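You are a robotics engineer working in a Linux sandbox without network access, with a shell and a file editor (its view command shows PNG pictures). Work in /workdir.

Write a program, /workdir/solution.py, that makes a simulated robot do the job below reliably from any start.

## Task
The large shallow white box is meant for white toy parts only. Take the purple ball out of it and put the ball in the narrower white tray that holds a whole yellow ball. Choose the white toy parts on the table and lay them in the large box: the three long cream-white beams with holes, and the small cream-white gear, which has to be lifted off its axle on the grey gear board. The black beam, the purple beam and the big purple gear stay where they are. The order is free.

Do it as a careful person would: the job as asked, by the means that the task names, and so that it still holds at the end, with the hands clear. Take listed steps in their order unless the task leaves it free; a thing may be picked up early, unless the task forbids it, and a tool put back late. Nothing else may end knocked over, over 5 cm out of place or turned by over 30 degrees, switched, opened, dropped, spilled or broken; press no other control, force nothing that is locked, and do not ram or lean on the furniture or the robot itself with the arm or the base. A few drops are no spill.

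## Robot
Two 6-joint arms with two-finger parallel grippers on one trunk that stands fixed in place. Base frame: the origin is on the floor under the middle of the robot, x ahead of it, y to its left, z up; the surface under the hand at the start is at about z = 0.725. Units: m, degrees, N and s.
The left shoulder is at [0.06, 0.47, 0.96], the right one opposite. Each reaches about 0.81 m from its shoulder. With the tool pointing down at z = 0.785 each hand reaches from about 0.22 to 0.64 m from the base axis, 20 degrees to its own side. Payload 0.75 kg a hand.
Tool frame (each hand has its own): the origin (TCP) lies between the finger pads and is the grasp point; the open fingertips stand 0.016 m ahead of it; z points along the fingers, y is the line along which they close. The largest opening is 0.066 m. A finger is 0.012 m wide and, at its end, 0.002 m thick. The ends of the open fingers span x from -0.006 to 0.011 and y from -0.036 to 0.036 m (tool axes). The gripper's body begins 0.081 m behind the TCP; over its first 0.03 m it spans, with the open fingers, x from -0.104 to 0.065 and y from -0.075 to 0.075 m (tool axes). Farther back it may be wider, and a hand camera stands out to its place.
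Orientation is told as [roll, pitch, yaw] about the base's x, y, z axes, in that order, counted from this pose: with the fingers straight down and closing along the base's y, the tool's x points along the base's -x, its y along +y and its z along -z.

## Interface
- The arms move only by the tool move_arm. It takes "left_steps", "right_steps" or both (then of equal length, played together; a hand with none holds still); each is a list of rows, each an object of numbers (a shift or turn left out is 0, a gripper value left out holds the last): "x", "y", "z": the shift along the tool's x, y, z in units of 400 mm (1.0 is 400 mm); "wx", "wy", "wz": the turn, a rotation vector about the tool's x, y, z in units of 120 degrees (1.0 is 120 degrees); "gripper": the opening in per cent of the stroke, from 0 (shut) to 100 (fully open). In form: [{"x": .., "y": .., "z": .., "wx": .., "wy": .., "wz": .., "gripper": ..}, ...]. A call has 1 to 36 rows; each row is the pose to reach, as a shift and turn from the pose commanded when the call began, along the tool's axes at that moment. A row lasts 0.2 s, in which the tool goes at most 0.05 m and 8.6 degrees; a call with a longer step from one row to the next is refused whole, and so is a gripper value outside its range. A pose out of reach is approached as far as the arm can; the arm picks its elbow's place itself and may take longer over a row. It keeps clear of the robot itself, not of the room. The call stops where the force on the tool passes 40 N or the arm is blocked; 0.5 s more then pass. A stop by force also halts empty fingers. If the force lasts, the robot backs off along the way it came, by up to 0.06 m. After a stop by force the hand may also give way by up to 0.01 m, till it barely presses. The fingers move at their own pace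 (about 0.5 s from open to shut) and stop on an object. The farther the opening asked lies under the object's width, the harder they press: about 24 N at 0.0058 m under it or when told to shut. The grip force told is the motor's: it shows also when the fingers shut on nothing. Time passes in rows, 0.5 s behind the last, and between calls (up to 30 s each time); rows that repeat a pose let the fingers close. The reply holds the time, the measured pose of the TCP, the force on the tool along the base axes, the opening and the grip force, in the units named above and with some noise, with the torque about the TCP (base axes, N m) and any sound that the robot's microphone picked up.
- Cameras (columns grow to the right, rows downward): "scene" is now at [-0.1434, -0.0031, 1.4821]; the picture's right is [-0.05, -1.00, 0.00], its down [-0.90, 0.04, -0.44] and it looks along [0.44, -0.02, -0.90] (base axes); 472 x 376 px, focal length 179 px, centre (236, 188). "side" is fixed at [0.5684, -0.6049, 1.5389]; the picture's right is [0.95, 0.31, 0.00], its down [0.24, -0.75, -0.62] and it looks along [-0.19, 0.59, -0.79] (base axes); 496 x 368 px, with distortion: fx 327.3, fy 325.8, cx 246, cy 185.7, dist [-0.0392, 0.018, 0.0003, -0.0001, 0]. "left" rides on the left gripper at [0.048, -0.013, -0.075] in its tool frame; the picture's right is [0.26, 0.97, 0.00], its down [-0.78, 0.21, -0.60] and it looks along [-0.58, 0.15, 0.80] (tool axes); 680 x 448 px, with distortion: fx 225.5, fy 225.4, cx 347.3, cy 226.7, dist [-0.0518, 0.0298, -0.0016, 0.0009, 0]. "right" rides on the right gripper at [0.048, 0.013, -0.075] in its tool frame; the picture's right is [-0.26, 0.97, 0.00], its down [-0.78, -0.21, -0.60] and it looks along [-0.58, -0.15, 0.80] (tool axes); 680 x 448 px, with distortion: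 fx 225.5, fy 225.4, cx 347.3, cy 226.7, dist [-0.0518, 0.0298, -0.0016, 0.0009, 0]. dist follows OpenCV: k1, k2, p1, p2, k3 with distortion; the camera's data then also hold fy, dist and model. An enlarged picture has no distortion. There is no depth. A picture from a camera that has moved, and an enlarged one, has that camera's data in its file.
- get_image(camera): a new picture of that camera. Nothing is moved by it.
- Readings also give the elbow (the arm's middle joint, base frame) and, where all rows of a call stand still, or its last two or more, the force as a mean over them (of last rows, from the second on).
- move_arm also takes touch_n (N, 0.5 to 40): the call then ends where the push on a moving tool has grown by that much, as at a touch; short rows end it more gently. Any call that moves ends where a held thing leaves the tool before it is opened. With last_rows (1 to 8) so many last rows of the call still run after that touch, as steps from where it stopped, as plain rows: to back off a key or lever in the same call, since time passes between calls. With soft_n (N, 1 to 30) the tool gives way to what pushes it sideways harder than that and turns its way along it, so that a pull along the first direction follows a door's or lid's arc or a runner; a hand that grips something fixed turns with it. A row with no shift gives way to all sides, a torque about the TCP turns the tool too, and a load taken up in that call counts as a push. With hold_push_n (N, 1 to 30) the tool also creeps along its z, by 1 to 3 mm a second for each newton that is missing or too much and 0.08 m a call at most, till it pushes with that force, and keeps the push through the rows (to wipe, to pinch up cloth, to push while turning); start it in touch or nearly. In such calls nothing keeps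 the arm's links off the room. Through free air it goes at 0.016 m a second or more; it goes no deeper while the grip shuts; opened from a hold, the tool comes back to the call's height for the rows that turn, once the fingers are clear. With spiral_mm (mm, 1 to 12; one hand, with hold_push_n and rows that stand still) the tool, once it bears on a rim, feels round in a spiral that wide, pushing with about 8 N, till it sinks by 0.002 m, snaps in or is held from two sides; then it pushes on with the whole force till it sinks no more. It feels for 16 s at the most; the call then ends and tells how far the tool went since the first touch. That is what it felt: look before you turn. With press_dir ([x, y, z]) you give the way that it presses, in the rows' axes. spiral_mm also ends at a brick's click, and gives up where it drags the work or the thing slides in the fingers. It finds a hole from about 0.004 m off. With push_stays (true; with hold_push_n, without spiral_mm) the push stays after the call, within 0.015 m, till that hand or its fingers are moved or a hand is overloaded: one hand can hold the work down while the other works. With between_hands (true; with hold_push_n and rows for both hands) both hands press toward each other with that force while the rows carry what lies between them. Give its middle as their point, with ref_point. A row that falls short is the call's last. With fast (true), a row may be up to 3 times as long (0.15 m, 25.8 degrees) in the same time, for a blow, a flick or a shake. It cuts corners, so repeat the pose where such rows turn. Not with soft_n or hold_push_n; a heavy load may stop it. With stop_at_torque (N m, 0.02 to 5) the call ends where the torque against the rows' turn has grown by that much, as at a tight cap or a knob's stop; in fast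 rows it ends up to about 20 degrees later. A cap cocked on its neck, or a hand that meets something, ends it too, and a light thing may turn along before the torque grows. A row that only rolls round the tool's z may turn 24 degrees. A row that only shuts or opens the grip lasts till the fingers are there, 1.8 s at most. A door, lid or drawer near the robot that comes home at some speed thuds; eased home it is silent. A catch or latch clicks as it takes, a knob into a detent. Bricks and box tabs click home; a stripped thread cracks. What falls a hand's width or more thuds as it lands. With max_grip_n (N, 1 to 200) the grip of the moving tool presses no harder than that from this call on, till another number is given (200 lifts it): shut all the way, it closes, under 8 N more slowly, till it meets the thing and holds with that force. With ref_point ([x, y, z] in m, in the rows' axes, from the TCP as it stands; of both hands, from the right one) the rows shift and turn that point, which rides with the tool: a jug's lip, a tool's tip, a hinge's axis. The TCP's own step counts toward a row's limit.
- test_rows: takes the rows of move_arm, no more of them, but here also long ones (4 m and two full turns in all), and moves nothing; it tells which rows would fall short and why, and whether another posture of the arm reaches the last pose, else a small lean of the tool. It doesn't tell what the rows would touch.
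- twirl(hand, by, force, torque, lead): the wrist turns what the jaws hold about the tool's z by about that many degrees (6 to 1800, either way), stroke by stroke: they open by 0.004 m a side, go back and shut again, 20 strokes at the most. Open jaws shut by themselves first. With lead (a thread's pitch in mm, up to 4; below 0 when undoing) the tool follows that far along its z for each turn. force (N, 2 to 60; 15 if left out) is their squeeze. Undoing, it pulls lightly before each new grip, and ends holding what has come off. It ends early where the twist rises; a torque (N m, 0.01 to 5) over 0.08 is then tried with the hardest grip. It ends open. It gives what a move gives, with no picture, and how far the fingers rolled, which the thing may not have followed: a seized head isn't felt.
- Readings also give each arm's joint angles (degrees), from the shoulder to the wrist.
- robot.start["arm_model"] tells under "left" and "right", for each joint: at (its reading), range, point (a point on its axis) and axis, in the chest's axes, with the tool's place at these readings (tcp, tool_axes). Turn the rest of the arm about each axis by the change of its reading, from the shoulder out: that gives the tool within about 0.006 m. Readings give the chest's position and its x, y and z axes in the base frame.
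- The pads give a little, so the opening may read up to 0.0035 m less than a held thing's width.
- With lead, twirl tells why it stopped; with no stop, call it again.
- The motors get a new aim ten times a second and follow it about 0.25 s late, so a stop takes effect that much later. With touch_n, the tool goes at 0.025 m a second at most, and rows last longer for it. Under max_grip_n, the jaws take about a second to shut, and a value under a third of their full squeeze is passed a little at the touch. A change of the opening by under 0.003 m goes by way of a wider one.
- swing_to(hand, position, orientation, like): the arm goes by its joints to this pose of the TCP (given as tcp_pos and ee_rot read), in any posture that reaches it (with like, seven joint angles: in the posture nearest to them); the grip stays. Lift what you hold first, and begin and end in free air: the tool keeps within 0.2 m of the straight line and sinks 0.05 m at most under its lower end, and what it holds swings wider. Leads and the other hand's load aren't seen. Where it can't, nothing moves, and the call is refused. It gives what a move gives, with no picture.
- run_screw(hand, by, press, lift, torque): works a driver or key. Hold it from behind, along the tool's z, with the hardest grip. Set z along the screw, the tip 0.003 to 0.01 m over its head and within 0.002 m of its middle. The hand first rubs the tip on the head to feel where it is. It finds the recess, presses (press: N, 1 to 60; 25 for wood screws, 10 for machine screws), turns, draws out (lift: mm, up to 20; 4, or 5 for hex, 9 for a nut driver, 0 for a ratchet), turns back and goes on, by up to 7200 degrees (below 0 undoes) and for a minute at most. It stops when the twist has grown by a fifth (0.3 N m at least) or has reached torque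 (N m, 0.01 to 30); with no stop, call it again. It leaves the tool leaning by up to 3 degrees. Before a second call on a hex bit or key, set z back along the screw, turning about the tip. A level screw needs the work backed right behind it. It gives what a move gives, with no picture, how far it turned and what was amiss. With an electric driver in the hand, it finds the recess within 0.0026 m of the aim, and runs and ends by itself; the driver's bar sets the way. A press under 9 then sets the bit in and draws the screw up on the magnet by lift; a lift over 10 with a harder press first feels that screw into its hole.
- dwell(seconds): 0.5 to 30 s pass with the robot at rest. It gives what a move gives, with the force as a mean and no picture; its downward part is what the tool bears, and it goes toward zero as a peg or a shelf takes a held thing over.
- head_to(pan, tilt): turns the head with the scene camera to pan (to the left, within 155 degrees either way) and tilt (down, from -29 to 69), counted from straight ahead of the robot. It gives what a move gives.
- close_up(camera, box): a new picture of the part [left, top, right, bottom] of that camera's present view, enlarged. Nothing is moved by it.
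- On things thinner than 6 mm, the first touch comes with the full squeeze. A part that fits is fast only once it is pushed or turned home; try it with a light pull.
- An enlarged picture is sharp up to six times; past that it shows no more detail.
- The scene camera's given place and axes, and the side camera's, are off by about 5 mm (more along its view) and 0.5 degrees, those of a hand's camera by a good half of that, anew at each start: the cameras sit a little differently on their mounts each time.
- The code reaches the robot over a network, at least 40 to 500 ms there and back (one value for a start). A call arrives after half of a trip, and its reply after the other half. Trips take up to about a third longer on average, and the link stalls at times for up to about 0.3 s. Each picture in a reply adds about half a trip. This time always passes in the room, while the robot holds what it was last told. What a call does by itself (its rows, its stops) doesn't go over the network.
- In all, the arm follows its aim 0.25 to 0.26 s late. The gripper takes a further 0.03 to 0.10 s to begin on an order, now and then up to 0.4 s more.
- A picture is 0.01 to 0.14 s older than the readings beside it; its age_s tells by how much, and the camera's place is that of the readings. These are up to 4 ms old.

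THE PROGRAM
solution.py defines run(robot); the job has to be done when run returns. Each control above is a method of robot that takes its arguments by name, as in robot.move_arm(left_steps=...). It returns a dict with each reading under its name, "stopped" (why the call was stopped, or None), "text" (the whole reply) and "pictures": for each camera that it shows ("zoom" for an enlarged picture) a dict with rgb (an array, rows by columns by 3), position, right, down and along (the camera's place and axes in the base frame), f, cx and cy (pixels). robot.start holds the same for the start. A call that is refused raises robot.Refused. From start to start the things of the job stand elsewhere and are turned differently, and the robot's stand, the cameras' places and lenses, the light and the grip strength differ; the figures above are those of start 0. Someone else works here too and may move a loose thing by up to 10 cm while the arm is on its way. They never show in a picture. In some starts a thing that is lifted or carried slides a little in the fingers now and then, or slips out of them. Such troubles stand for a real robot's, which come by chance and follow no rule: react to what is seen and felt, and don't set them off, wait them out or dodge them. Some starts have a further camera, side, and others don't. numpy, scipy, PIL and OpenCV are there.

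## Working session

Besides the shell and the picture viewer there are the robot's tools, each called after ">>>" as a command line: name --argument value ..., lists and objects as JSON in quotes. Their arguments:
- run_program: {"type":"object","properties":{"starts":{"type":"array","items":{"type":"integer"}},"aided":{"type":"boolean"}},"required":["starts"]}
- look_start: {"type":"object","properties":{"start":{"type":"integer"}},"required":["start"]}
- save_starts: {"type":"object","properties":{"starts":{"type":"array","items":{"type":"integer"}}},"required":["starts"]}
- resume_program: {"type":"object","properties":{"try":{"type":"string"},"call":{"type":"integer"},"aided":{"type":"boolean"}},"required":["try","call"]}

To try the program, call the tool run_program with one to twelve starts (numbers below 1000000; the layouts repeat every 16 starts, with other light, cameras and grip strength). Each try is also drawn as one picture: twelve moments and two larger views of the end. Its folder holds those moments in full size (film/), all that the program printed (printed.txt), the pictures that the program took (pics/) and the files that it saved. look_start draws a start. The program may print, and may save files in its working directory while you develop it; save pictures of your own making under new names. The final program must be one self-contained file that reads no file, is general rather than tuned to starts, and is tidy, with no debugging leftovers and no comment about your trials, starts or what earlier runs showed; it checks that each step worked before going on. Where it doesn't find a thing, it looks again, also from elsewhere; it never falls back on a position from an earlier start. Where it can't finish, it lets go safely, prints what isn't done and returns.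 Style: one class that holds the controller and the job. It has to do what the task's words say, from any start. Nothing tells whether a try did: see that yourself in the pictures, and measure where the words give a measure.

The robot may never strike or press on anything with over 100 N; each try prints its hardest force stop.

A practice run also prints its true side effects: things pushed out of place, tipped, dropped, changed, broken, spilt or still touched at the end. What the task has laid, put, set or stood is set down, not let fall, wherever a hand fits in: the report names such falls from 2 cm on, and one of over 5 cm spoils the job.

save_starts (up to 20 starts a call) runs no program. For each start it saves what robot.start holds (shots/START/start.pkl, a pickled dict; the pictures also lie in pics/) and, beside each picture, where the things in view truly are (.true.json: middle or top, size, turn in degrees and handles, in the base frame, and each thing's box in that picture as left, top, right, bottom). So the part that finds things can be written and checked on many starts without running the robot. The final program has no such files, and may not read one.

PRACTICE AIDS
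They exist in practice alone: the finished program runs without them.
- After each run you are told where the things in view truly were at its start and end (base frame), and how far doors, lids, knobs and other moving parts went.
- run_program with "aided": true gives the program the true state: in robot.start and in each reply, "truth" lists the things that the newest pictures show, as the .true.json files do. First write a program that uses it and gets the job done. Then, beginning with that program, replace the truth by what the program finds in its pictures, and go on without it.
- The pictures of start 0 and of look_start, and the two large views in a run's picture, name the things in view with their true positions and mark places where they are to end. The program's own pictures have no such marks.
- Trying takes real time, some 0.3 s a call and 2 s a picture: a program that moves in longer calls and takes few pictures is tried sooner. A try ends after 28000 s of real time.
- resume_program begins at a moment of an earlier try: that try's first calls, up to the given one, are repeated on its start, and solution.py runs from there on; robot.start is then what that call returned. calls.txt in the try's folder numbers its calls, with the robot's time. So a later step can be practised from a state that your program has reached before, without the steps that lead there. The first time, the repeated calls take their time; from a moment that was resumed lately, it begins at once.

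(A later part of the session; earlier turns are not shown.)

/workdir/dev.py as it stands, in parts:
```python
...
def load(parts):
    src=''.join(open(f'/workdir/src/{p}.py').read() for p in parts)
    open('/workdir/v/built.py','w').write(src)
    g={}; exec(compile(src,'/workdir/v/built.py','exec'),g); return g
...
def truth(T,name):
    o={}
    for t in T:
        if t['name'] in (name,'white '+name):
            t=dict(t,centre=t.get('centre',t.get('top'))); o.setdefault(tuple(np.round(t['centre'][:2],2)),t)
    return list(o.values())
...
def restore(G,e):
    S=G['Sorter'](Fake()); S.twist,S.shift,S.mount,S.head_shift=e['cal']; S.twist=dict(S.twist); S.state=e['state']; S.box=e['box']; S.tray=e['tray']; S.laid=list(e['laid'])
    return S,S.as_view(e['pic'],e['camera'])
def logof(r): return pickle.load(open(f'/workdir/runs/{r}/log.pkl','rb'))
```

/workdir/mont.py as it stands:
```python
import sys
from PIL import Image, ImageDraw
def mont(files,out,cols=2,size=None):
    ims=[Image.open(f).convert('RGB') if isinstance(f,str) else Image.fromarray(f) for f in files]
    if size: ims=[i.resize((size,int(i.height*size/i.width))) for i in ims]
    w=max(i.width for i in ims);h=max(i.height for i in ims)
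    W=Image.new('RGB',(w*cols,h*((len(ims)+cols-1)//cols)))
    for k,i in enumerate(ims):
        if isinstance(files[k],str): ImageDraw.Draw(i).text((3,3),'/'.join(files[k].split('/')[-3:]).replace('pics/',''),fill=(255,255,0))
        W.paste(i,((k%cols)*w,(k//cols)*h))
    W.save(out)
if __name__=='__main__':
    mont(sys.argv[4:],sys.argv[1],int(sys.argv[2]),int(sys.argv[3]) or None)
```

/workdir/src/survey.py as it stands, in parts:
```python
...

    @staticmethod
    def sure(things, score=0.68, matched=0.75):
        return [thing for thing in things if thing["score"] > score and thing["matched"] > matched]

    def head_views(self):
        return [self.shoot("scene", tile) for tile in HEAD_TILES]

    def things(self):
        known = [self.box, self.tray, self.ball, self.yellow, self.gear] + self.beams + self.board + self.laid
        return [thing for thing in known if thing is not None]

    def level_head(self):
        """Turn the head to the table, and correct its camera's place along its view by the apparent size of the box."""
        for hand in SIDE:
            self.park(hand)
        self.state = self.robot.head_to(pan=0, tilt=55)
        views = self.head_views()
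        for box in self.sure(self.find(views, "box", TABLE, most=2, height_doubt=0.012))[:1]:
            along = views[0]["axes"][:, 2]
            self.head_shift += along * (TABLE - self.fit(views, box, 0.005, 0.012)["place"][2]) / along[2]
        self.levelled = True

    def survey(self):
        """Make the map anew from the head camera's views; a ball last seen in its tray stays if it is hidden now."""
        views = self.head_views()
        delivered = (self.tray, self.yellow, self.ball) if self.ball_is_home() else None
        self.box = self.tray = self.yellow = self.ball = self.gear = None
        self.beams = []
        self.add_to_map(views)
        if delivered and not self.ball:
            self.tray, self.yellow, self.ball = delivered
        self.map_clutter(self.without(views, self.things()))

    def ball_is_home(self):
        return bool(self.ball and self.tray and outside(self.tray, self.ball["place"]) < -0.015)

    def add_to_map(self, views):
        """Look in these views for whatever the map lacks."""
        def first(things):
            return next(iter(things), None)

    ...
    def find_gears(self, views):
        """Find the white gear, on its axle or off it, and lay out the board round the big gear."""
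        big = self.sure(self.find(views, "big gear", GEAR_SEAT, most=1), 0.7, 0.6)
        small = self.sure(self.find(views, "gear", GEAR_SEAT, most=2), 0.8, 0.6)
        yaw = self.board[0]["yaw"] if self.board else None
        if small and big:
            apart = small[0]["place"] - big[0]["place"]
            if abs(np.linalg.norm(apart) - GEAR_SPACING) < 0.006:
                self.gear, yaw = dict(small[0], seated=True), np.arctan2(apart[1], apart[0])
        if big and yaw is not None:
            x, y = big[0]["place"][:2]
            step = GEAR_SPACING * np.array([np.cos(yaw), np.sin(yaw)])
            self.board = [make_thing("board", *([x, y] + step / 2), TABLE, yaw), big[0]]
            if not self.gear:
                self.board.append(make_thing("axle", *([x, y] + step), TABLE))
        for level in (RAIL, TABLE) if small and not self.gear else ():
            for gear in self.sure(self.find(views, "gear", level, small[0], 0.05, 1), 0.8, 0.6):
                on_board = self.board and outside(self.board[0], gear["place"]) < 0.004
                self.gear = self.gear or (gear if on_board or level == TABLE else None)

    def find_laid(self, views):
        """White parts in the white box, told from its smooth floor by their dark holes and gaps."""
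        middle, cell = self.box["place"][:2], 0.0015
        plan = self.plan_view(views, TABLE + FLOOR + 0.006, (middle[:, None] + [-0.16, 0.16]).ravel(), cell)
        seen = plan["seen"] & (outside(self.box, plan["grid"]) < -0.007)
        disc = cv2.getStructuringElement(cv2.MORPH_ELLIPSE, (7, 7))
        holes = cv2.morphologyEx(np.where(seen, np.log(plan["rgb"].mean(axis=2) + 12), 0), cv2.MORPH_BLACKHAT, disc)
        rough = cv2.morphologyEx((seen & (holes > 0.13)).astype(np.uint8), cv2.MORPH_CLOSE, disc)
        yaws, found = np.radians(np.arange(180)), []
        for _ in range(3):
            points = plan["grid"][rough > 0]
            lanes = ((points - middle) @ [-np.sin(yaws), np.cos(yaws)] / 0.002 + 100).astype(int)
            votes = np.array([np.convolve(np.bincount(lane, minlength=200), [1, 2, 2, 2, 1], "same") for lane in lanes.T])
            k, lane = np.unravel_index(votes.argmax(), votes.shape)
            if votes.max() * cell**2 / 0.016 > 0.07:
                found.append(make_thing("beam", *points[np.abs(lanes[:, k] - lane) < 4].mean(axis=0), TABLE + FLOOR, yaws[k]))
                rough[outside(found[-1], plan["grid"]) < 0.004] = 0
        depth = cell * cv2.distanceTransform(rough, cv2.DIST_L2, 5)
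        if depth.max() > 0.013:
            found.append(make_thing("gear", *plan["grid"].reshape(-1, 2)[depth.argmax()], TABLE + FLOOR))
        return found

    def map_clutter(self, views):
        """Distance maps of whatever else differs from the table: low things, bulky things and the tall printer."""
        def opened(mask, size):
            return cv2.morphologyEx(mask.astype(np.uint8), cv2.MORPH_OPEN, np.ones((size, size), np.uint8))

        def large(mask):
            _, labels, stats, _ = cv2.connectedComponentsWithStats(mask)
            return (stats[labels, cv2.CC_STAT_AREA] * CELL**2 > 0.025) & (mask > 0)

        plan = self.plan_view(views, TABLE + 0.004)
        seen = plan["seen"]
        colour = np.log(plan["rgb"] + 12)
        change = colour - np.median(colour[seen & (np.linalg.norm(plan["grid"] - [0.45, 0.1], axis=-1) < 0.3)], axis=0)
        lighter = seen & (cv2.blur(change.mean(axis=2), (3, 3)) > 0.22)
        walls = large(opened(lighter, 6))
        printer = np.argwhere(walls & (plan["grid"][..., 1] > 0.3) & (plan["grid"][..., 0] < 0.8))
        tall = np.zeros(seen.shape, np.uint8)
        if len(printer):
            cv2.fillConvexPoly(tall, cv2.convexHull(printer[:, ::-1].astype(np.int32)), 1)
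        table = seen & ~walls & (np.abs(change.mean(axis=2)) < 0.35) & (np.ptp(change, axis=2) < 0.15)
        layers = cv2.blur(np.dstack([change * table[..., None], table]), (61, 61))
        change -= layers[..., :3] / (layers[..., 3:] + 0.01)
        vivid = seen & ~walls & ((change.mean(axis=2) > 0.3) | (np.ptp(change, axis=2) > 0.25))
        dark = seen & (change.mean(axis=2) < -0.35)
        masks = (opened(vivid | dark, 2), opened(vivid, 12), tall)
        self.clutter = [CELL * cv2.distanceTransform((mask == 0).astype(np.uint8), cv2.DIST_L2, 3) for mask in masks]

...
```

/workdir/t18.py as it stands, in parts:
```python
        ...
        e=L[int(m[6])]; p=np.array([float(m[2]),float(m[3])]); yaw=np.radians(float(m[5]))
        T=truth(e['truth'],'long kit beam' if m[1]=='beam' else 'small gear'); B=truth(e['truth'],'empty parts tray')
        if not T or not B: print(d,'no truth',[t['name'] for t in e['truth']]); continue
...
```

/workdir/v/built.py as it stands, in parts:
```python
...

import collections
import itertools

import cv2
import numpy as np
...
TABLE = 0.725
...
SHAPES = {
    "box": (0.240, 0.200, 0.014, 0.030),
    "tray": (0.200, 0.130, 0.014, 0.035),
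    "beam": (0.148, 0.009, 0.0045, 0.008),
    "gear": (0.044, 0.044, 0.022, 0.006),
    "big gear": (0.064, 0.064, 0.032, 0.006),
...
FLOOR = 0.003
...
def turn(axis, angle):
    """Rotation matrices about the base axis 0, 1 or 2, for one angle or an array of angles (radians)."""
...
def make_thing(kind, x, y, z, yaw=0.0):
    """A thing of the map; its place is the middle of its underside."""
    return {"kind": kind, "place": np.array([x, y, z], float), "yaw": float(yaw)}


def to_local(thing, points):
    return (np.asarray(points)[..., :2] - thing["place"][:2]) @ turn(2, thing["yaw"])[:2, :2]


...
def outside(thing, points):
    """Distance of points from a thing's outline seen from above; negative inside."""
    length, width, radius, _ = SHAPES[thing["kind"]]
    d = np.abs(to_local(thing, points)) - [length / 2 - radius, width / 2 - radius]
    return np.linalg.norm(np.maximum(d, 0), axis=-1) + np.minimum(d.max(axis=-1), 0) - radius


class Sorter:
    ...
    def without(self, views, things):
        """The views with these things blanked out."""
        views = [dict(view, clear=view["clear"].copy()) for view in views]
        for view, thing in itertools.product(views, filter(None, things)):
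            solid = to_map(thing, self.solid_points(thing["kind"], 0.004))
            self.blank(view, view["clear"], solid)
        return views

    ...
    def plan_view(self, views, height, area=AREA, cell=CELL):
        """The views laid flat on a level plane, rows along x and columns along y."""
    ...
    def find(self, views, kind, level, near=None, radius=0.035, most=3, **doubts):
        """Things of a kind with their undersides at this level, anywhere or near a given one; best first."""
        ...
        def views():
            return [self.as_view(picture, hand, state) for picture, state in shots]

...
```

View /workdir/v/a.png

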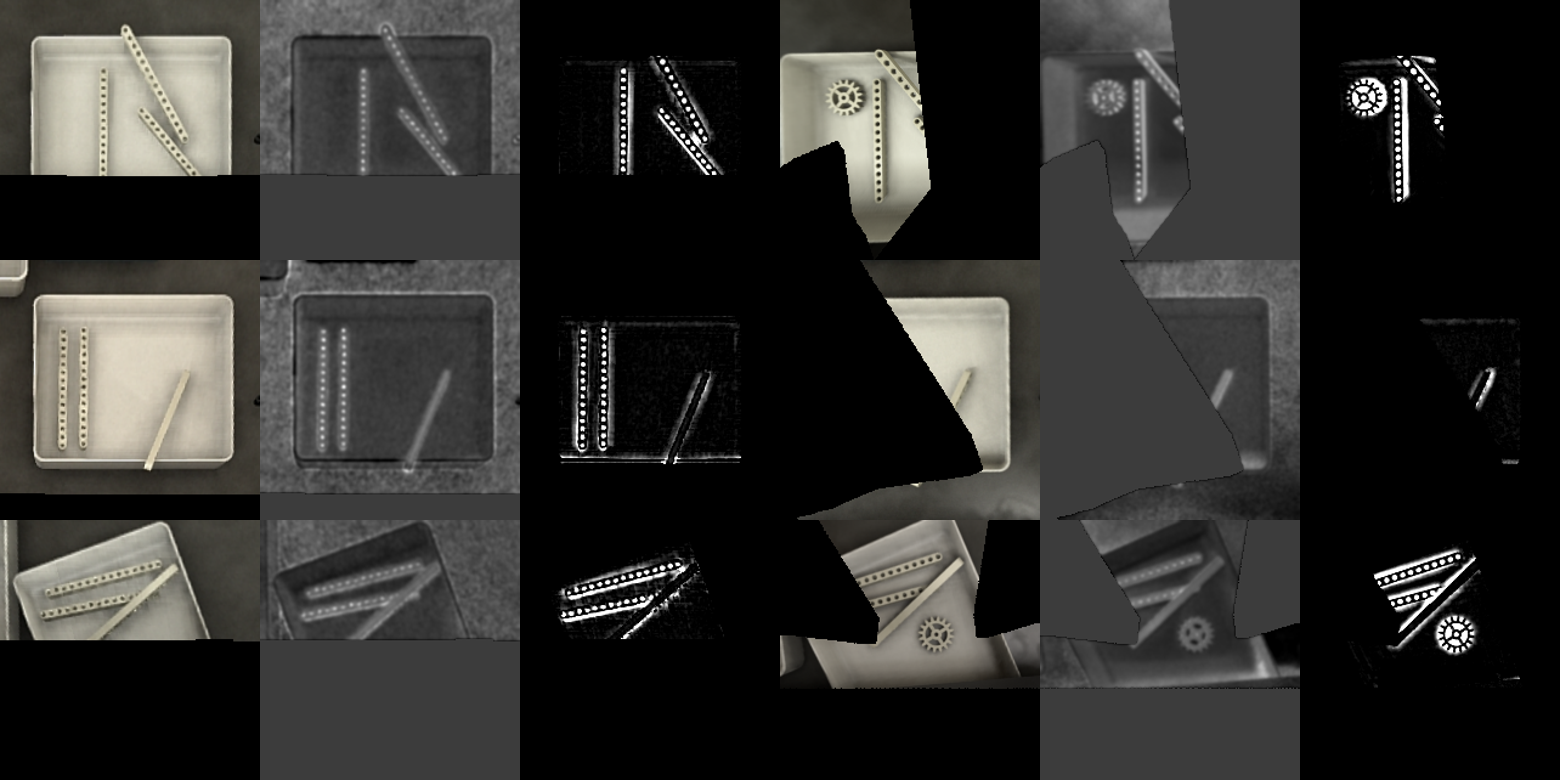

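```bash
cd /workdir && python3 - <<'EOF'
s=open('src/survey.py').read()
a=s.index('    def find_laid(self, views):'); b=s.index('    def map_clutter')
new='''    def cream_in_box(self, views):
        """A plan view of the box, and the cells of it that are yellower than its floor and lie in it or over its rim."""
        def disc(size):
            return cv2.getStructuringElement(cv2.MORPH_ELLIPSE, (size, size))

        plan = self.plan_view(views, TABLE + 0.012, (self.box["place"][:2, None] + [-0.27, 0.27]).ravel(), 0.0015)
        eye, rim = views[0]["place"], TABLE + SHAPES["box"][3]
        plan["beyond"] = outside(self.box, eye[:2] + (plan["grid"] - eye[:2]) * (eye[2] - rim) / (eye[2] - plan["height"]))
        inside = plan["seen"] & (plan["beyond"] < -0.005)
        if inside.sum() < 500:
            return plan, np.zeros(inside.shape, bool)
        colour = np.log(plan["rgb"] + 12)
        yellow, light = (cv2.GaussianBlur(layer, (0, 0), 0.8) for layer in (colour @ [0.5, 0.5, -1], colour.mean(axis=2)))
        whole = cv2.erode(plan["seen"].astype(np.uint8), disc(5)) > 0
        floor = cv2.dilate(cv2.erode(np.where(inside & whole, yellow, 9.0), disc(21)) * (inside & whole), disc(21))
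        over = (light > np.median(light[inside]) - 0.5) & (yellow > np.median(yellow[inside]) + 0.03)
        cream = (whole & np.where(inside, yellow > floor + 0.028, over)).astype(np.uint8)
        cream = cv2.morphologyEx(cv2.morphologyEx(cream, cv2.MORPH_CLOSE, disc(5)), cv2.MORPH_OPEN, disc(3))
        labels = cv2.connectedComponents(cream)[1]
        return plan, (cream > 0) & np.isin(labels, labels[plan["beyond"] < -0.010])

    def find_laid(self, views):
        """The cream-white parts in the white box; a beam that reaches over the rim is marked as leaning."""
        plan, cream = self.cream_in_box(views)
        cell, found = plan["cell"], []
        radius = cell * np.hypot(*np.mgrid[-20:21, -20:21])
        core, ring = radius < 0.019, (radius > 0.025) & (radius < 0.030)
        disc = cv2.filter2D(cream.astype(np.float32), -1, core / core.sum() - ring / ring.sum())
        if disc.max() > 0.5:
            found.append(make_thing("gear", *plan["grid"].reshape(-1, 2)[disc.argmax()], TABLE + FLOOR))
            cream &= outside(found[-1], plan["grid"]) > 0.002
        yaws = np.radians(np.arange(180))
        for _ in range(3):
            points = plan["grid"][cream]
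            lanes = ((points - self.box["place"][:2]) @ [-np.sin(yaws), np.cos(yaws)] / 0.002 + 200).astype(int)
            votes = np.array([np.convolve(np.bincount(lane, minlength=400), [1, 2, 2, 2, 1], "same") for lane in lanes.T])
            k, lane = np.unravel_index(votes.argmax(), votes.shape)
            if votes.max() * cell**2 / 0.016 > 0.06:
                on = np.abs(lanes[:, k] - lane) < 4
                beam = make_thing("beam", *points[on].mean(axis=0), TABLE + FLOOR, yaws[k])
                on &= outside(beam, points) < 0.012
                found.append(dict(beam, leaning=(plan["beyond"][cream][on] > 0.002).sum() > 8))
                cream &= outside(beam, plan["grid"]) > 0.005
        return found

'''
open('src/survey.py','w').write(s[:a]+new+s[b:])
EOF
cat > t20.py <<'EOF'
import sys,os
from dev import *
from multiprocessing import Pool
G=load(['head','motion','vision','calib','survey','plan','job']); TABLE=.725; outside=G['outside']
def one(r):
    L=logof(r); out=[]; k=3
    while k<len(L):
        e=L[k]; n=3 if e['camera']=='scene' else 1
        if e['tag'] in('survey','laid','scout') and (n==1 or e['tag']=='survey'):
            S,_=restore(G,e); vs=[restore(G,x)[1] for x in L[k:k+n]]
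            if n==3: S.box=(S.sure(S.find(vs,'box',TABLE,most=2)) or [None])[0]
            T=sum((x['truth'] for x in L[k:k+n]),[]); B=truth(T,'empty parts tray')
            if S.box and B:
                off=np.array(B[0]['centre'][:2])-S.box['place'][:2]
                f=S.find_laid(vs); plan=S.plan_view(vs,TABLE+.012); tt=[]
                for kind,name in(('beam','long kit beam'),('gear','small gear')):
                    for t in truth(T,name):
                        x=G['make_thing'](kind,*(t['centre'][:2]-off),0,np.radians(t.get('yaw',0)))
                        if outside(S.box,x['place'])<0 or (kind=='beam' and t['centre'][2]>.735):
                            x['vis']=plan['seen'][outside(x,plan['grid'])<0].mean(); x['lean']=t['centre'][2]>.7425; tt.append(x)
                def same(a,t): return a['kind']==t['kind'] and outside(t,a['place'])<(.012 if t['kind']=='beam' else -.006) and (t['kind']=='gear' or abs(G['wrap'](a['yaw']-t['yaw'],np.pi))<.3)
                msg=[f"FALSE {a['kind']}" for a in f if not any(same(a,t) for t in tt)]
                msg+=[f"MISS {t['kind']} {t['vis']:.2f}" for t in tt if t['vis']>(.6 if t['kind']=='beam' else .8) and not any(same(a,t) for a in f)]
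                msg+=[f"DOUBLE" for t in tt if sum(same(a,t) for a in f)>1]
                msg+=[f"LEAN{int(a['leaning'])}/{int(t['lean'])}" for a in f for t in tt if same(a,t) and a['kind']=='beam' and (a['leaning'] or t['lean'])]
                out.append((r,k,e['tag'],len(f),msg))
        k+=n
    return out
runs=[d[5:] for d in sorted(sum((glob.glob(f'runs/{p}*') for p in sys.argv[1:]),[]))]
with Pool(2) as P: R=sum(P.map(one,runs),[])
print(len(R),'views',sum(x[3] for x in R),'found')
for x in R:
    if x[4]: print(x[0][:3]+'_'+x[0][9:],*x[1:3],*x[4],end=' | ')
EOF
time OMP_NUM_THREADS=1 python3 t20.py 017 019 011
```

```text
356 views 677 found
011_10 3 survey FALSE beam | 011_10 29 survey FALSE beam | 011_10 38 laid MISS gear 1.00 | 011_10 39 survey FALSE beam | 011_10 48 survey FALSE beam | 011_10 56 laid FALSE beam MISS gear 1.00 | 011_10 57 survey FALSE beam | 011_10 65 laid FALSE gear MISS gear 1.00 | 011_11 39 laid FALSE beam | 011_11 48 laid FALSE beam | 011_11 57 laid FALSE beam MISS beam 1.00 | 011_12 44 laid FALSE beam | 011_12 53 laid FALSE beam | 011_13 30 laid MISS gear 1.00 | 011_13 39 laid FALSE beam FALSE beam | 011_13 48 laid FALSE beam | 011_13 49 survey FALSE beam | 011_14 33 scout FALSE beam | 011_14 36 scout FALSE beam | 011_14 37 scout FALSE beam | 011_14 43 laid FALSE beam | 011_14 50 scout FALSE beam | 011_14 53 scout FALSE beam | 011_14 54 scout FALSE beam | 011_14 60 laid FALSE gear | 011_14 67 scout FALSE beam | 011_14 70 scout FALSE beam | 011_14 71 scout FALSE beam | 011_14 77 laid FALSE gear | 011_14 82 scout FALSE beam MISS beam 0.81 | 011_14 84 scout FALSE beam MISS beam 1.00 | 011_14 87 scout FALSE gear FALSE beam | 011_14 88 scout FALSE beam MISS beam 1.00 | 011_15 31 survey FALSE beam | 011_15 39 laid FALSE beam | 011_15 40 survey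 FALSE beam MISS gear 1.00 | 011_15 45 survey FALSE beam MISS gear 1.00 | 011_15 53 laid FALSE beam | 011_15 54 survey FALSE beam MISS gear 1.00 | 011_15 62 laid FALSE beam | 011_15 63 survey MISS gear 1.00 | 011_15 68 survey FALSE beam MISS gear 1.00 | 011_15 76 laid FALSE beam | 011_15 85 laid FALSE beam | 011_15 86 survey MISS gear 1.00 | 011_2 3 survey FALSE beam | 011_2 16 survey FALSE beam FALSE beam | 011_2 27 survey FALSE beam FALSE beam | 011_2 32 survey FALSE beam FALSE beam | 011_2 36 survey FALSE beam FALSE beam | 011_2 40 survey FALSE beam FALSE beam | 011_2 44 survey FALSE beam FALSE beam | 011_2 48 survey FALSE beam FALSE beam | 011_2 52 survey FALSE beam FALSE beam | 011_2 56 survey FALSE beam FALSE beam | 011_2 60 survey FALSE beam FALSE beam | 011_2 64 survey FALSE beam FALSE beam | 011_2 68 survey FALSE beam FALSE beam | 011_2 72 survey FALSE beam FALSE beam | 011_4 25 laid FALSE beam | 011_4 34 laid FALSE beam | 011_4 35 survey MISS gear 1.00 | 011_4 49 survey MISS gear 1.00 | 011_4 57 laid FALSE gear FALSE beam FALSE beam MISS gear 1.00 | 011_4 58 survey MISS gear 1.00 | 011_5 16 survey FALSE beam | 011_5 31 survey FALSE beam | 011_5 39 laid FALSE beam | 011_5 40 survey FALSE beam | 011_5 48 laid FALSE beam | 011_5 57 laid FALSE beam MISS beam 0.85 | 011_7 34 laid FALSE beam | 011_7 43 laid FALSE gear FALSE beam MISS gear 1.00 | 011_7 52 laid FALSE gear FALSE beam FALSE beam MISS gear 0.95 | 011_8 34 laid FALSE beam | 011_8 35 survey MISS gear 1.00 | 011_8 53 survey MISS gear 1.00 | 011_9 39 laid FALSE beam | 011_9 57 laid FALSE beam | 011_9 58 survey MISS gear 1.00 | 011_9 67 survey MISS gear 1.00 | 017_14 31 survey MISS gear 1.00 | 017_14 39 laid FALSE beam | 017_14 40 survey MISS gear 1.00 | 017_14 48 laid MISS gear 1.00 | 017_14 49 survey MISS gear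 1.00 | 017_14 58 survey MISS gear 1.00 | 017_18 30 laid FALSE beam FALSE beam | 017_18 39 laid FALSE beam | 017_18 48 laid FALSE beam | 017_18 57 laid FALSE beam MISS beam 1.00 | 017_2 3 survey FALSE beam FALSE beam | 017_2 16 survey FALSE beam FALSE beam | 017_2 31 survey FALSE beam FALSE beam | 017_2 39 laid FALSE beam | 017_2 40 survey FALSE beam | 017_2 48 laid FALSE beam | 017_2 49 survey FALSE beam | 017_20 25 laid FALSE beam FALSE beam | 017_20 34 laid FALSE beam | 017_20 35 survey MISS gear 1.00 | 017_20 43 laid FALSE beam | 017_20 57 laid FALSE beam | 017_23 25 laid FALSE gear MISS gear 1.00 | 017_23 52 laid FALSE gear MISS gear 1.00 DOUBLE | 017_25 39 laid FALSE beam | 017_25 48 laid FALSE beam | 017_28 39 laid FALSE beam | 017_28 40 survey MISS gear 1.00 | 017_28 48 laid FALSE beam MISS gear 1.00 | 017_28 49 survey MISS gear 1.00 | 017_28 58 survey MISS gear 1.00 | 017_30 3 survey FALSE beam | 017_30 16 survey FALSE beam | 017_30 31 survey FALSE beam | 017_30 39 laid FALSE beam FALSE beam | 017_30 48 laid FALSE beam | 017_31 48 laid FALSE beam | 017_31 57 laid FALSE beam | 017_33 31 survey FALSE beam | 017_33 39 laid FALSE beam | 017_33 40 survey FALSE beam | 017_33 49 survey FALSE beam | 017_38 39 laid FALSE beam | 017_40 43 laid FALSE beam | 019_0 13 survey FALSE gear | 019_0 39 laid FALSE beam | 019_0 45 survey LEAN1/1 | 019_0 57 laid FALSE beam | 019_0 58 survey LEAN0/1 | 019_3 47 laid FALSE beam FALSE beam | 019_3 61 laid FALSE beam | 019_3 67 survey LEAN0/1 | 019_3 71 survey LEAN0/1 | 019_3 75 survey LEAN0/1 | 019_3 79 survey LEAN0/1 | 019_3 82 scout FALSE beam FALSE beam FALSE beam | 019_3 92 laid MISS gear 1.00 LEAN0/1 | 019_3 93 survey LEAN0/1 | 019_3 96 scout MISS gear 1.00 | 019_3 97 survey LEAN1/1 | 019_3 100 scout MISS gear 1.00 | 019_3 101 survey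 LEAN1/1 | 019_3 104 scout MISS gear 1.00 LEAN0/1 | 019_3 105 survey LEAN1/1 | 019_3 108 scout MISS gear 1.00 | 019_3 109 survey LEAN1/1 | 019_3 112 scout MISS gear 1.00 | 019_3 113 survey LEAN1/1 | 019_3 116 scout MISS gear 1.00 | 019_3 117 survey LEAN1/1 | 019_3 120 scout MISS gear 1.00 | 019_4 37 laid FALSE beam FALSE beam MISS beam 1.00 | 019_4 51 laid FALSE beam | 019_4 57 survey FALSE gear | 019_4 78 laid FALSE beam | 019_4 79 survey FALSE gear | 019_4 83 scout FALSE gear FALSE beam | 019_4 85 scout FALSE gear FALSE beam MISS beam 1.00 MISS gear 1.00 LEAN1/0 | 019_6 26 laid FALSE beam | 019_6 43 laid FALSE gear FALSE beam | 019_6 61 laid FALSE beam | 019_6 62 survey MISS gear 1.00 | 
real	1m43.473s
user	2m50.345s
sys	0m9.550s
```

```bash
cd /workdir && cat > t21.py <<'EOF'
import sys
from dev import *
G=load(['head','motion','vision','calib','survey','plan','job']); TABLE=.725
ims=[]
for c in sys.argv[1:]:
    a,b,k=c.split('_'); k=int(k); L=logof(f'{a}_start{b}'); n=3 if L[k]['camera']=='scene' else 1
    S,_=restore(G,L[k]); vs=[restore(G,e)[1] for e in L[k:k+n]]
    if n==3: S.box=S.sure(S.find(vs,'box',TABLE,most=2))[0]
    plan,cream=S.cream_in_box(vs)[:2]; f=S.find_laid(vs)
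    lg=np.log(plan['rgb']+12); y=cv2.GaussianBlur(lg@[.5,.5,-1],(0,0),.8); y0=np.median(y[plan['seen']&(plan['beyond']<-.01)])
    im=plan['rgb'].astype(np.uint8); g=np.dstack([np.clip((y-y0)*1000+60,0,255).astype(np.uint8)]*3); g[cream,0]=255
    for t in f:
        u=(G['to_map'](t,G['outline'](t['kind'])[0])-plan['grid'][0,0])/plan['cell']
        cv2.polylines(im,[u[:,::-1].round().astype(np.int32)],True,(0,0,255) if t.get('leaning') else (255,0,0))
    h=im.shape[0]//2
    ims+=[np.ascontiguousarray(i[h-110:h+110,h-110:h+110][::-1,::-1]) for i in(im,g)]
mont(ims,'v/a.png',6,250)
EOF
python3 t21.py 011_2_3 011_10_56 017_18_30 017_14_40 017_23_25 019_6_43 019_3_67 017_30_39 011_5_31
```

```text
(no output)
```

View /workdir/v/a.png

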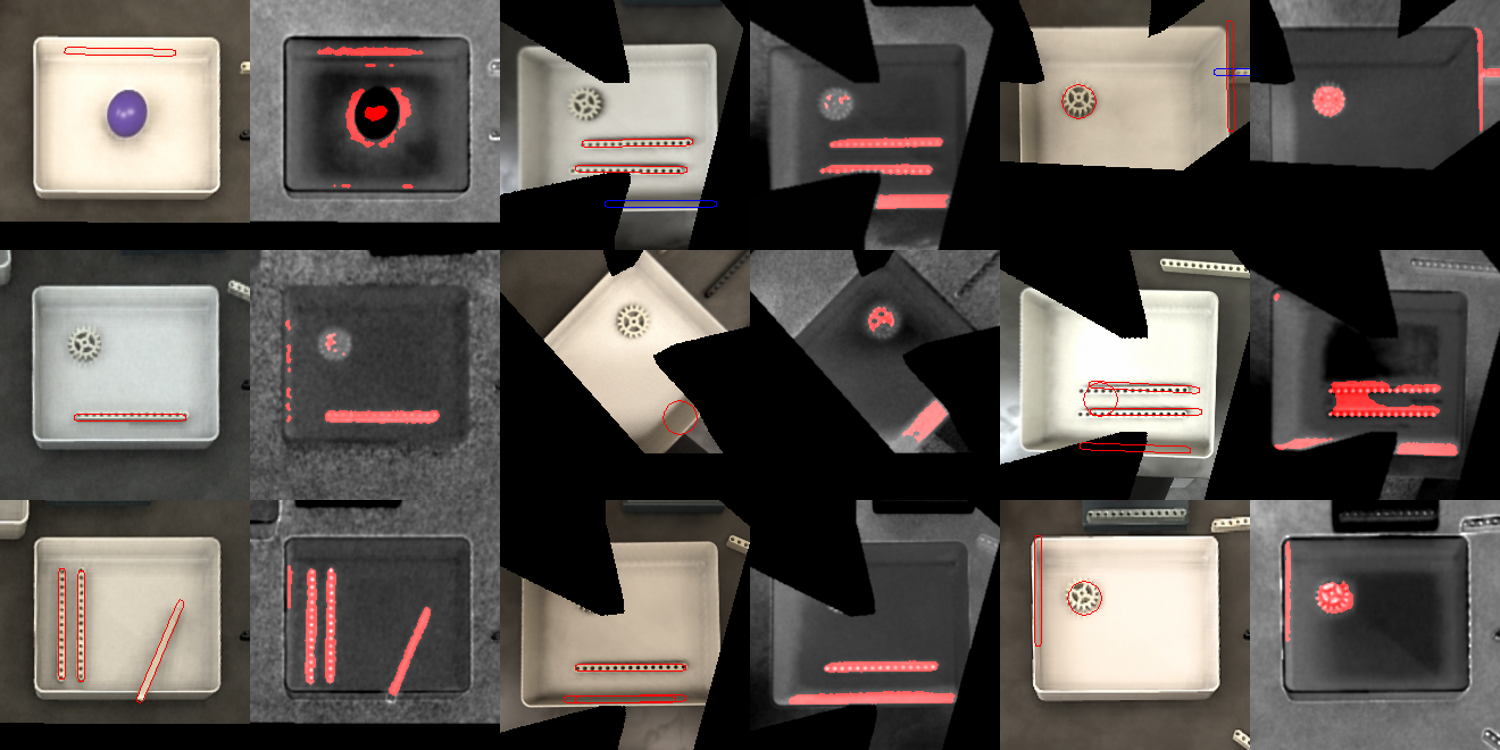

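```bash
cd /workdir && python3 - <<'EOF'
s=open('src/survey.py').read()
a=s.index('    def cream_in_box(self, views):'); b=s.index('    def map_clutter')
new='''    def cream_in_box(self, views):
        """A plan view of the box, and its cells that differ from the smooth white floor by dark holes or a cream tint."""
        def disc(size):
            return cv2.getStructuringElement(cv2.MORPH_ELLIPSE, (size, size))

        area = (self.box["place"][:2, None] + [-0.16, 0.16]).ravel()
        plan = self.plan_view(self.without(views, [self.ball]), TABLE + FLOOR + 0.006, area, 0.0015)
        eye, rim = views[0]["place"], TABLE + SHAPES["box"][3]
        plan["rim"] = eye[:2] + (plan["grid"] - eye[:2]) * (eye[2] - rim) / (eye[2] - plan["height"])
        plan["beyond"] = outside(self.box, plan["rim"])
        seen = plan["seen"] & (plan["beyond"] < -0.004)
        colour = np.log(plan["rgb"] + 12)
        holes = cv2.morphologyEx(np.where(seen, colour.mean(axis=2), 0), cv2.MORPH_BLACKHAT, disc(7))
        floor = seen & (outside(self.box, plan["grid"]) < -0.012) & (plan["rgb"].max(axis=2) < 250)
        floor = cv2.erode(floor.astype(np.uint8), disc(5)) > 0
        tint = cv2.GaussianBlur(colour @ [0.5, 0.5, -1], (0, 0), 0.8)
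        tint = cv2.morphologyEx(np.where(floor, tint, 9.0), cv2.MORPH_TOPHAT, disc(13))
        tinted = cv2.morphologyEx((floor & (tint > 0.03)).astype(np.uint8), cv2.MORPH_OPEN, disc(3))
        return plan, cv2.morphologyEx(tinted | (seen & (holes > 0.13)), cv2.MORPH_CLOSE, disc(7)) > 0

    def find_laid(self, views):
        """The cream-white parts in the white box; a beam that lies on the rim is marked as leaning."""
        plan, cream = self.cream_in_box(views)
        cell, found = plan["cell"], []
        radius = cell * np.hypot(*np.mgrid[-20:21, -20:21])
        core, ring = radius < 0.019, (radius > 0.026) & (radius < 0.030)
        roundness = cv2.filter2D(cream.astype(np.float32), -1, core / core.sum() - ring / ring.sum())
        if roundness.max() > 0.55:
            found.append(make_thing("gear", *plan["grid"].reshape(-1, 2)[roundness.argmax()], TABLE + FLOOR))
            cream &= outside(found[-1], plan["grid"]) > 0.003
        yaws = np.radians(np.arange(180))
        for _ in range(3):
            points = plan["grid"][cream]
            lanes = ((points - self.box["place"][:2]) @ [-np.sin(yaws), np.cos(yaws)] / 0.002 + 120).astype(int)
            votes = np.array([np.convolve(np.bincount(lane, minlength=240), [1, 2, 2, 2, 1], "same") for lane in lanes.T])
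            k, lane = np.unravel_index(votes.argmax(), votes.shape)
            if votes.max() * cell**2 / 0.016 > 0.07:
                on = np.abs(lanes[:, k] - lane) < 4
                beam = make_thing("beam", *points[on].mean(axis=0), TABLE + FLOOR, yaws[k])
                top = plan["rim"][cream][on & (plan["beyond"][cream] > -0.014)]
                leaning = len(top) > 20 and np.linalg.norm(points[on] - top.mean(axis=0), axis=1).max() < 0.14
                found.append(dict(beam, leaning=leaning))
                cream &= outside(beam, plan["grid"]) > 0.005
        return found

'''
open('src/survey.py','w').write(s[:a]+new+s[b:])
s=open('t20.py').read()
s=s.replace("            T=sum(","            S.ball=(S.sure(S.find(vs,'ball',TABLE+.003,most=1),.62,.6) or [None])[0] if n==3 and k<20 else None\n            T=sum(")
s=s.replace("for x in R:\n    if x[4]:","import collections\nprint(collections.Counter((x[2],m.rstrip('0123456789. ') if m[0]=='M' else m) for x in R for m in x[4]))\nfor x in [x for x in R if x[4]][:45]:\n    if x[4]:")
open('t20.py','w').write(s)
EOF
time OMP_NUM_THREADS=1 python3 t20.py 017 019 011
```

```text
356 views 585 found
Counter({('laid', 'FALSE beam'): 11, ('survey', 'LEAN0/1'): 9, ('laid', 'FALSE gear'): 5, ('laid', 'MISS beam'): 5, ('survey', 'LEAN1/1'): 4, ('survey', 'LEAN1/0'): 3, ('laid', 'DOUBLE'): 3, ('laid', 'MISS gear'): 2, ('laid', 'LEAN1/0'): 2, ('scout', 'FALSE beam'): 1, ('laid', 'LEAN0/1'): 1, ('survey', 'MISS beam'): 1, ('scout', 'FALSE gear'): 1, ('scout', 'MISS gear'): 1, ('scout', 'LEAN1/0'): 1})
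011_12 62 laid FALSE gear | 011_13 30 laid FALSE gear MISS gear 1.00 | 011_13 39 laid FALSE gear | 011_14 50 scout FALSE beam | 011_4 57 laid FALSE gear FALSE beam FALSE beam MISS beam 0.94 MISS gear 1.00 | 011_5 39 laid FALSE beam | 011_7 34 laid FALSE beam | 017_18 39 laid FALSE beam | 017_18 58 survey LEAN1/0 | 017_20 57 laid DOUBLE LEAN1/0 | 017_23 52 laid MISS beam 0.91 DOUBLE DOUBLE | 017_25 39 laid FALSE beam | 017_28 39 laid FALSE beam | 019_0 45 survey LEAN0/1 | 019_0 57 laid FALSE beam | 019_0 58 survey LEAN1/1 | 019_3 61 laid FALSE gear FALSE beam FALSE beam MISS beam 1.00 MISS beam 1.00 | 019_3 67 survey LEAN0/1 | 019_3 71 survey LEAN1/1 | 019_3 75 survey LEAN1/1 | 019_3 79 survey LEAN0/1 | 019_3 92 laid LEAN0/1 | 019_3 93 survey LEAN0/1 | 019_3 97 survey LEAN0/1 | 019_3 101 survey LEAN1/1 | 019_3 105 survey LEAN0/1 | 019_3 109 survey LEAN0/1 | 019_3 113 survey LEAN0/1 | 019_3 117 survey LEAN0/1 | 019_4 37 laid FALSE beam MISS beam 1.00 | 019_4 57 survey MISS beam 0.94 | 019_4 78 laid LEAN1/0 | 019_4 79 survey LEAN1/0 LEAN1/0 | 019_4 85 scout FALSE gear MISS gear 1.00 LEAN1/0 | 
real	1m39.651s
user	2m46.290s
sys	0m3.470s
```

```bash
cd /workdir && python3 t21.py 011_12_62 011_13_30 011_4_57 011_5_39 017_18_58 017_23_52 019_3_61 019_0_45 019_4_79
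```

```text
(no output)
```

View /workdir/v/a.png

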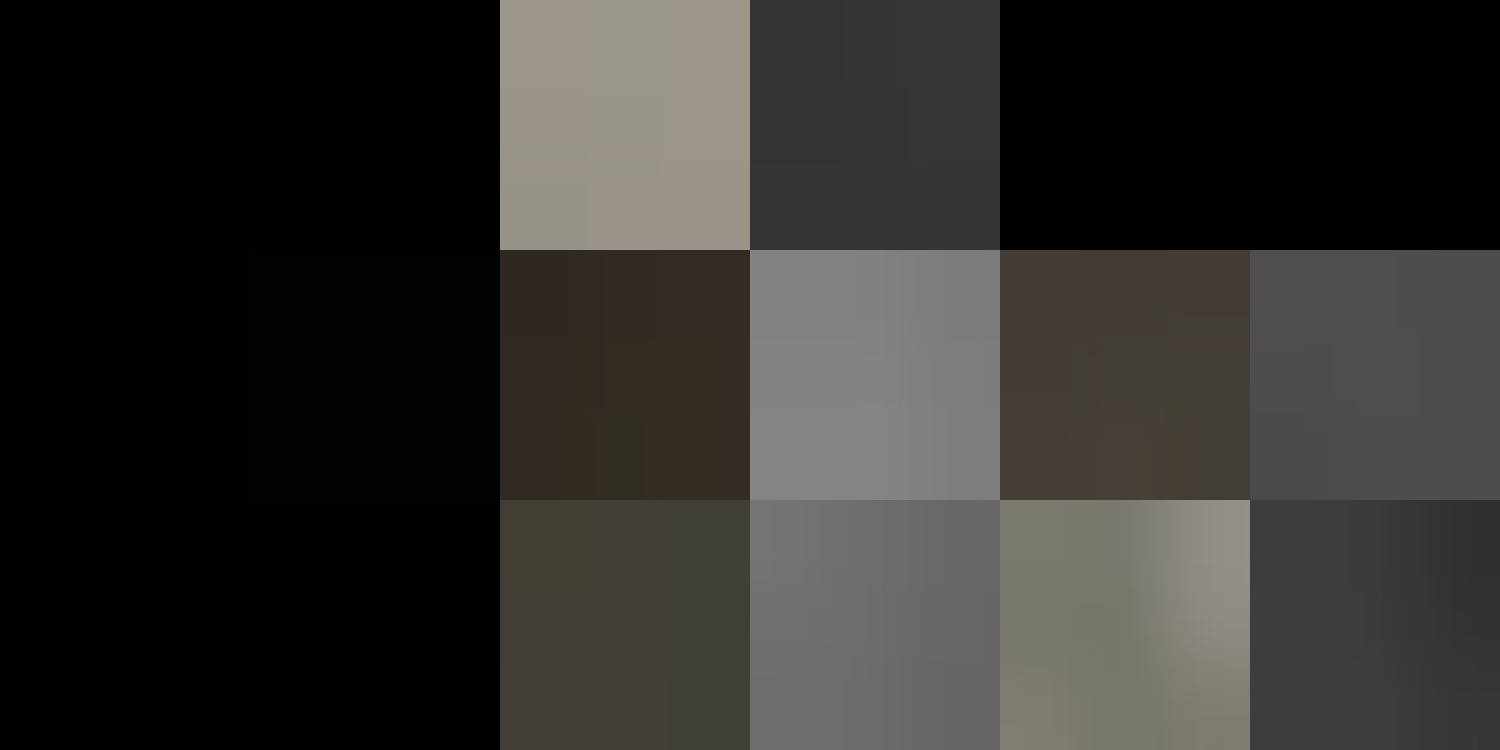

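```bash
cd /workdir && sed -i 's/i\[h-110:h+110,h-110:h+110\]\[::-1,::-1\]/i[::-1,::-1]/' t21.py && python3 t21.py 011_12_62 011_13_30 011_4_57 011_5_39 017_18_58 017_23_52 019_3_61 019_0_45 019_4_79
```

```text
(no output)
```

View /workdir/v/a.png

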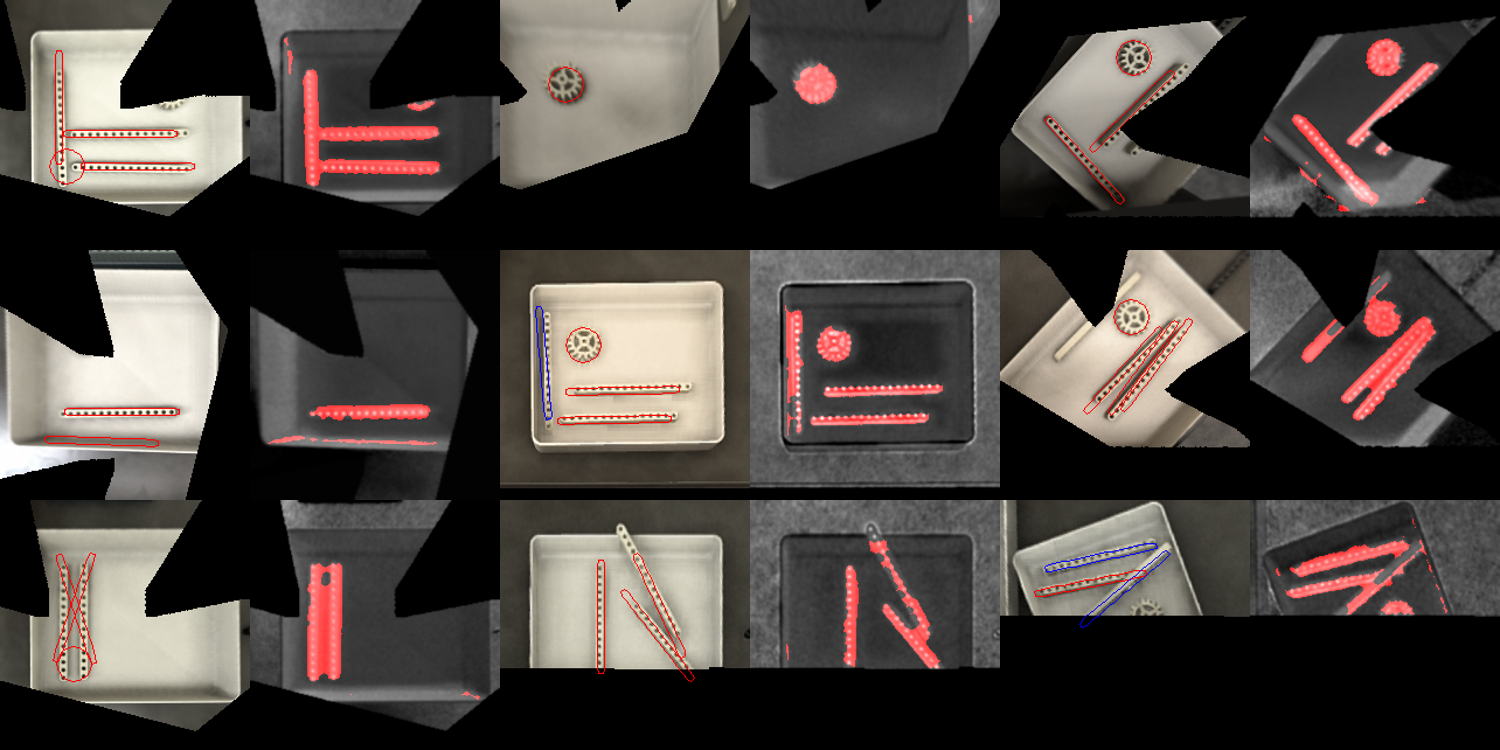

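```bash
cd /workdir && python3 - <<'EOF'
s=open('src/survey.py').read()
a=s.index('    def cream_in_box(self, views):'); b=s.index('    def map_clutter')
new='''    @staticmethod
    def ridge(plan, image, yaw):
        """How far an image of a plan view stands above its values on both sides of a beam that lies at this yaw."""
        step = (0.0095 / plan["cell"] * turn(2, yaw)[:2, 1]).round().astype(int)
        return image - np.maximum(np.roll(image, step, (0, 1)), np.roll(image, -step, (0, 1)))

    def find_laid(self, views):
        """The parts in the white box: beams by their cream tint, marked if they lie on the rim, and the gear by its gaps."""
        middle, cell = self.box["place"][:2], 0.0015
        plan = self.plan_view(views, TABLE + FLOOR + 0.006, (middle[:, None] + [-0.17, 0.17]).ravel(), cell)
        grid, eye, colour = plan["grid"], views[0]["place"], np.log(plan["rgb"] + 12)
        at_rim = (eye[2] - TABLE - SHAPES["box"][3]) / (eye[2] - plan["height"])
        beyond = outside(self.box, eye[:2] + at_rim * (grid - eye[:2]))
        floor = plan["seen"] & (beyond < -0.006) & (outside(self.box, grid) < -0.009)
        tint, light = (cv2.GaussianBlur(np.where(plan["seen"], colour @ mix, np.nan), (5, 5), 1.0)
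                       for mix in ([0.5, 0.5, -1.0], [0.3, 0.4, 0.3]))
        ridges = {yaw: self.ridge(plan, tint, yaw) > 0.018 for yaw in np.radians(np.arange(0, 180, 1.5))}
        found = []
        for _ in range(3):
            best, beam = 0, None
            for yaw, ridge in ridges.items():
                points = grid[ridge & floor]
                lanes = ((points - middle) @ turn(2, yaw)[:2, 1] / 0.002 + 100).astype(int)
                votes = np.convolve(np.bincount(lanes, minlength=200), [1, 2, 2, 1], "same")
                if votes.max() > best:
                    best = votes.max()
                    beam = make_thing("beam", *points[np.abs(lanes - votes.argmax()) < 3].mean(axis=0), TABLE + FLOOR, yaw)
            if best * cell**2 / 0.012 > 0.06:
                along, across = np.abs(to_local(beam, grid)).transpose(2, 0, 1)
                over = (along < 0.11) & (across < 0.005) & (beyond > 0.001) & (beyond < 0.008)
                found.append(dict(beam, best=best * cell**2 / 0.012, leaning=(self.ridge(plan, light, beam["yaw"])[over] > 0.1).sum() > 4))
                floor &= outside(beam, grid) > 0.004
        disc = cv2.getStructuringElement(cv2.MORPH_ELLIPSE, (7, 7))
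        gaps = cv2.morphologyEx(np.where(floor, colour.mean(axis=2), 0), cv2.MORPH_BLACKHAT, disc) > 0.13
        rough = cv2.morphologyEx((floor & gaps).astype(np.uint8), cv2.MORPH_CLOSE, disc)
        depth = cell * cv2.distanceTransform(rough, cv2.DIST_L2, 5)
        if depth.max() > 0.013:
            found.append(make_thing("gear", *grid.reshape(-1, 2)[depth.argmax()], TABLE + FLOOR))
        self.dbg = plan, beyond, tint
        return found

'''
open('src/survey.py','w').write(s[:a]+new+s[b:])
s=open('t20.py').read()
s=s.replace("""f"FALSE {a['kind']}" ""","""f"FALSE {a['kind']} {a.get('best',0):.2f}" """).replace("m.rstrip('0123456789. ') if m[0]=='M' else m","m.rstrip('0123456789. ') if m[0] in 'MF' else m")
s=s.replace("            S.ball=(S.sure(S.find(vs,'ball',TABLE+.003,most=1),.62,.6) or [None])[0] if n==3 and k<20 else None\n","")
open('t20.py','w').write(s)
s=open('t21.py').read()
s=s.replace("plan,cream=S.cream_in_box(vs)[:2]; f=S.find_laid(vs)","f=S.find_laid(vs); plan,plan['beyond'],_=S.dbg").replace("; g[cream,0]=255","")
open('t21.py','w').write(s)
EOF
time OMP_NUM_THREADS=1 python3 t20.py 017 019 011
```

```text
356 views 581 found
Counter({('survey', 'FALSE beam'): 17, ('survey', 'LEAN1/1'): 13, ('scout', 'FALSE beam'): 7, ('laid', 'FALSE beam'): 7, ('laid', 'MISS beam'): 7, ('laid', 'FALSE gear'): 3, ('survey', 'MISS gear'): 3, ('laid', 'MISS gear'): 2, ('survey', 'MISS beam'): 2, ('laid', 'LEAN1/0'): 1, ('scout', 'MISS beam'): 1, ('laid', 'DOUBLE'): 1, ('survey', 'LEAN1/0'): 1, ('laid', 'LEAN0/1'): 1, ('scout', 'FALSE gear'): 1, ('scout', 'MISS gear'): 1, ('scout', 'LEAN1/0'): 1})
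011_11 57 laid LEAN1/0 | 011_13 30 laid FALSE gear 0.00 MISS gear 1.00 | 011_13 39 laid FALSE gear 0.00 | 011_14 31 scout FALSE beam 0.10 | 011_14 37 scout FALSE beam 0.08 | 011_14 48 scout FALSE beam 0.10 | 011_14 53 scout MISS beam 0.60 | 011_14 54 scout FALSE beam 0.09 | 011_14 65 scout FALSE beam 0.11 | 011_14 71 scout FALSE beam 0.08 | 011_2 3 survey FALSE beam 0.09 | 011_2 16 survey FALSE beam 0.10 | 011_2 27 survey FALSE beam 0.10 | 011_2 32 survey FALSE beam 0.10 | 011_2 36 survey FALSE beam 0.10 | 011_2 40 survey FALSE beam 0.10 | 011_2 44 survey FALSE beam 0.10 | 011_2 48 survey FALSE beam 0.10 | 011_2 52 survey FALSE beam 0.10 | 011_2 56 survey FALSE beam 0.10 | 011_2 60 survey FALSE beam 0.10 | 011_2 64 survey FALSE beam 0.10 | 011_2 68 survey FALSE beam 0.10 | 011_2 72 survey FALSE beam 0.10 | 011_4 57 laid FALSE beam 0.13 FALSE gear 0.00 MISS gear 1.00 | 011_5 39 laid FALSE beam 0.15 | 011_7 34 laid FALSE beam 0.07 | 017_2 3 survey FALSE beam 0.08 | 017_2 16 survey FALSE beam 0.10 | 017_2 31 survey FALSE beam 0.12 | 017_20 43 laid MISS beam 1.00 | 017_23 52 laid DOUBLE | 017_23 53 survey MISS beam 0.77 | 017_25 58 laid MISS beam 1.00 | 017_30 57 laid FALSE beam 0.09 MISS beam 0.92 | 017_40 53 survey LEAN1/0 | 019_0 45 survey LEAN1/1 | 019_0 58 survey LEAN1/1 | 019_3 47 laid FALSE beam 0.09 | 019_3 61 laid FALSE beam 0.08 | 019_3 67 survey LEAN1/1 | 019_3 71 survey LEAN1/1 | 019_3 75 survey LEAN1/1 | 019_3 79 survey LEAN1/1 | 019_3 92 laid LEAN0/1 | 
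real	1m36.808s
user	2m40.987s
sys	0m8.855s
```

```bash
cd /workdir && python3 t21.py 011_2_16 011_14_31 011_14_37 011_5_39 017_20_43 017_25_58 017_30_57 017_40_53 019_3_47
```

```text
(no output)
```

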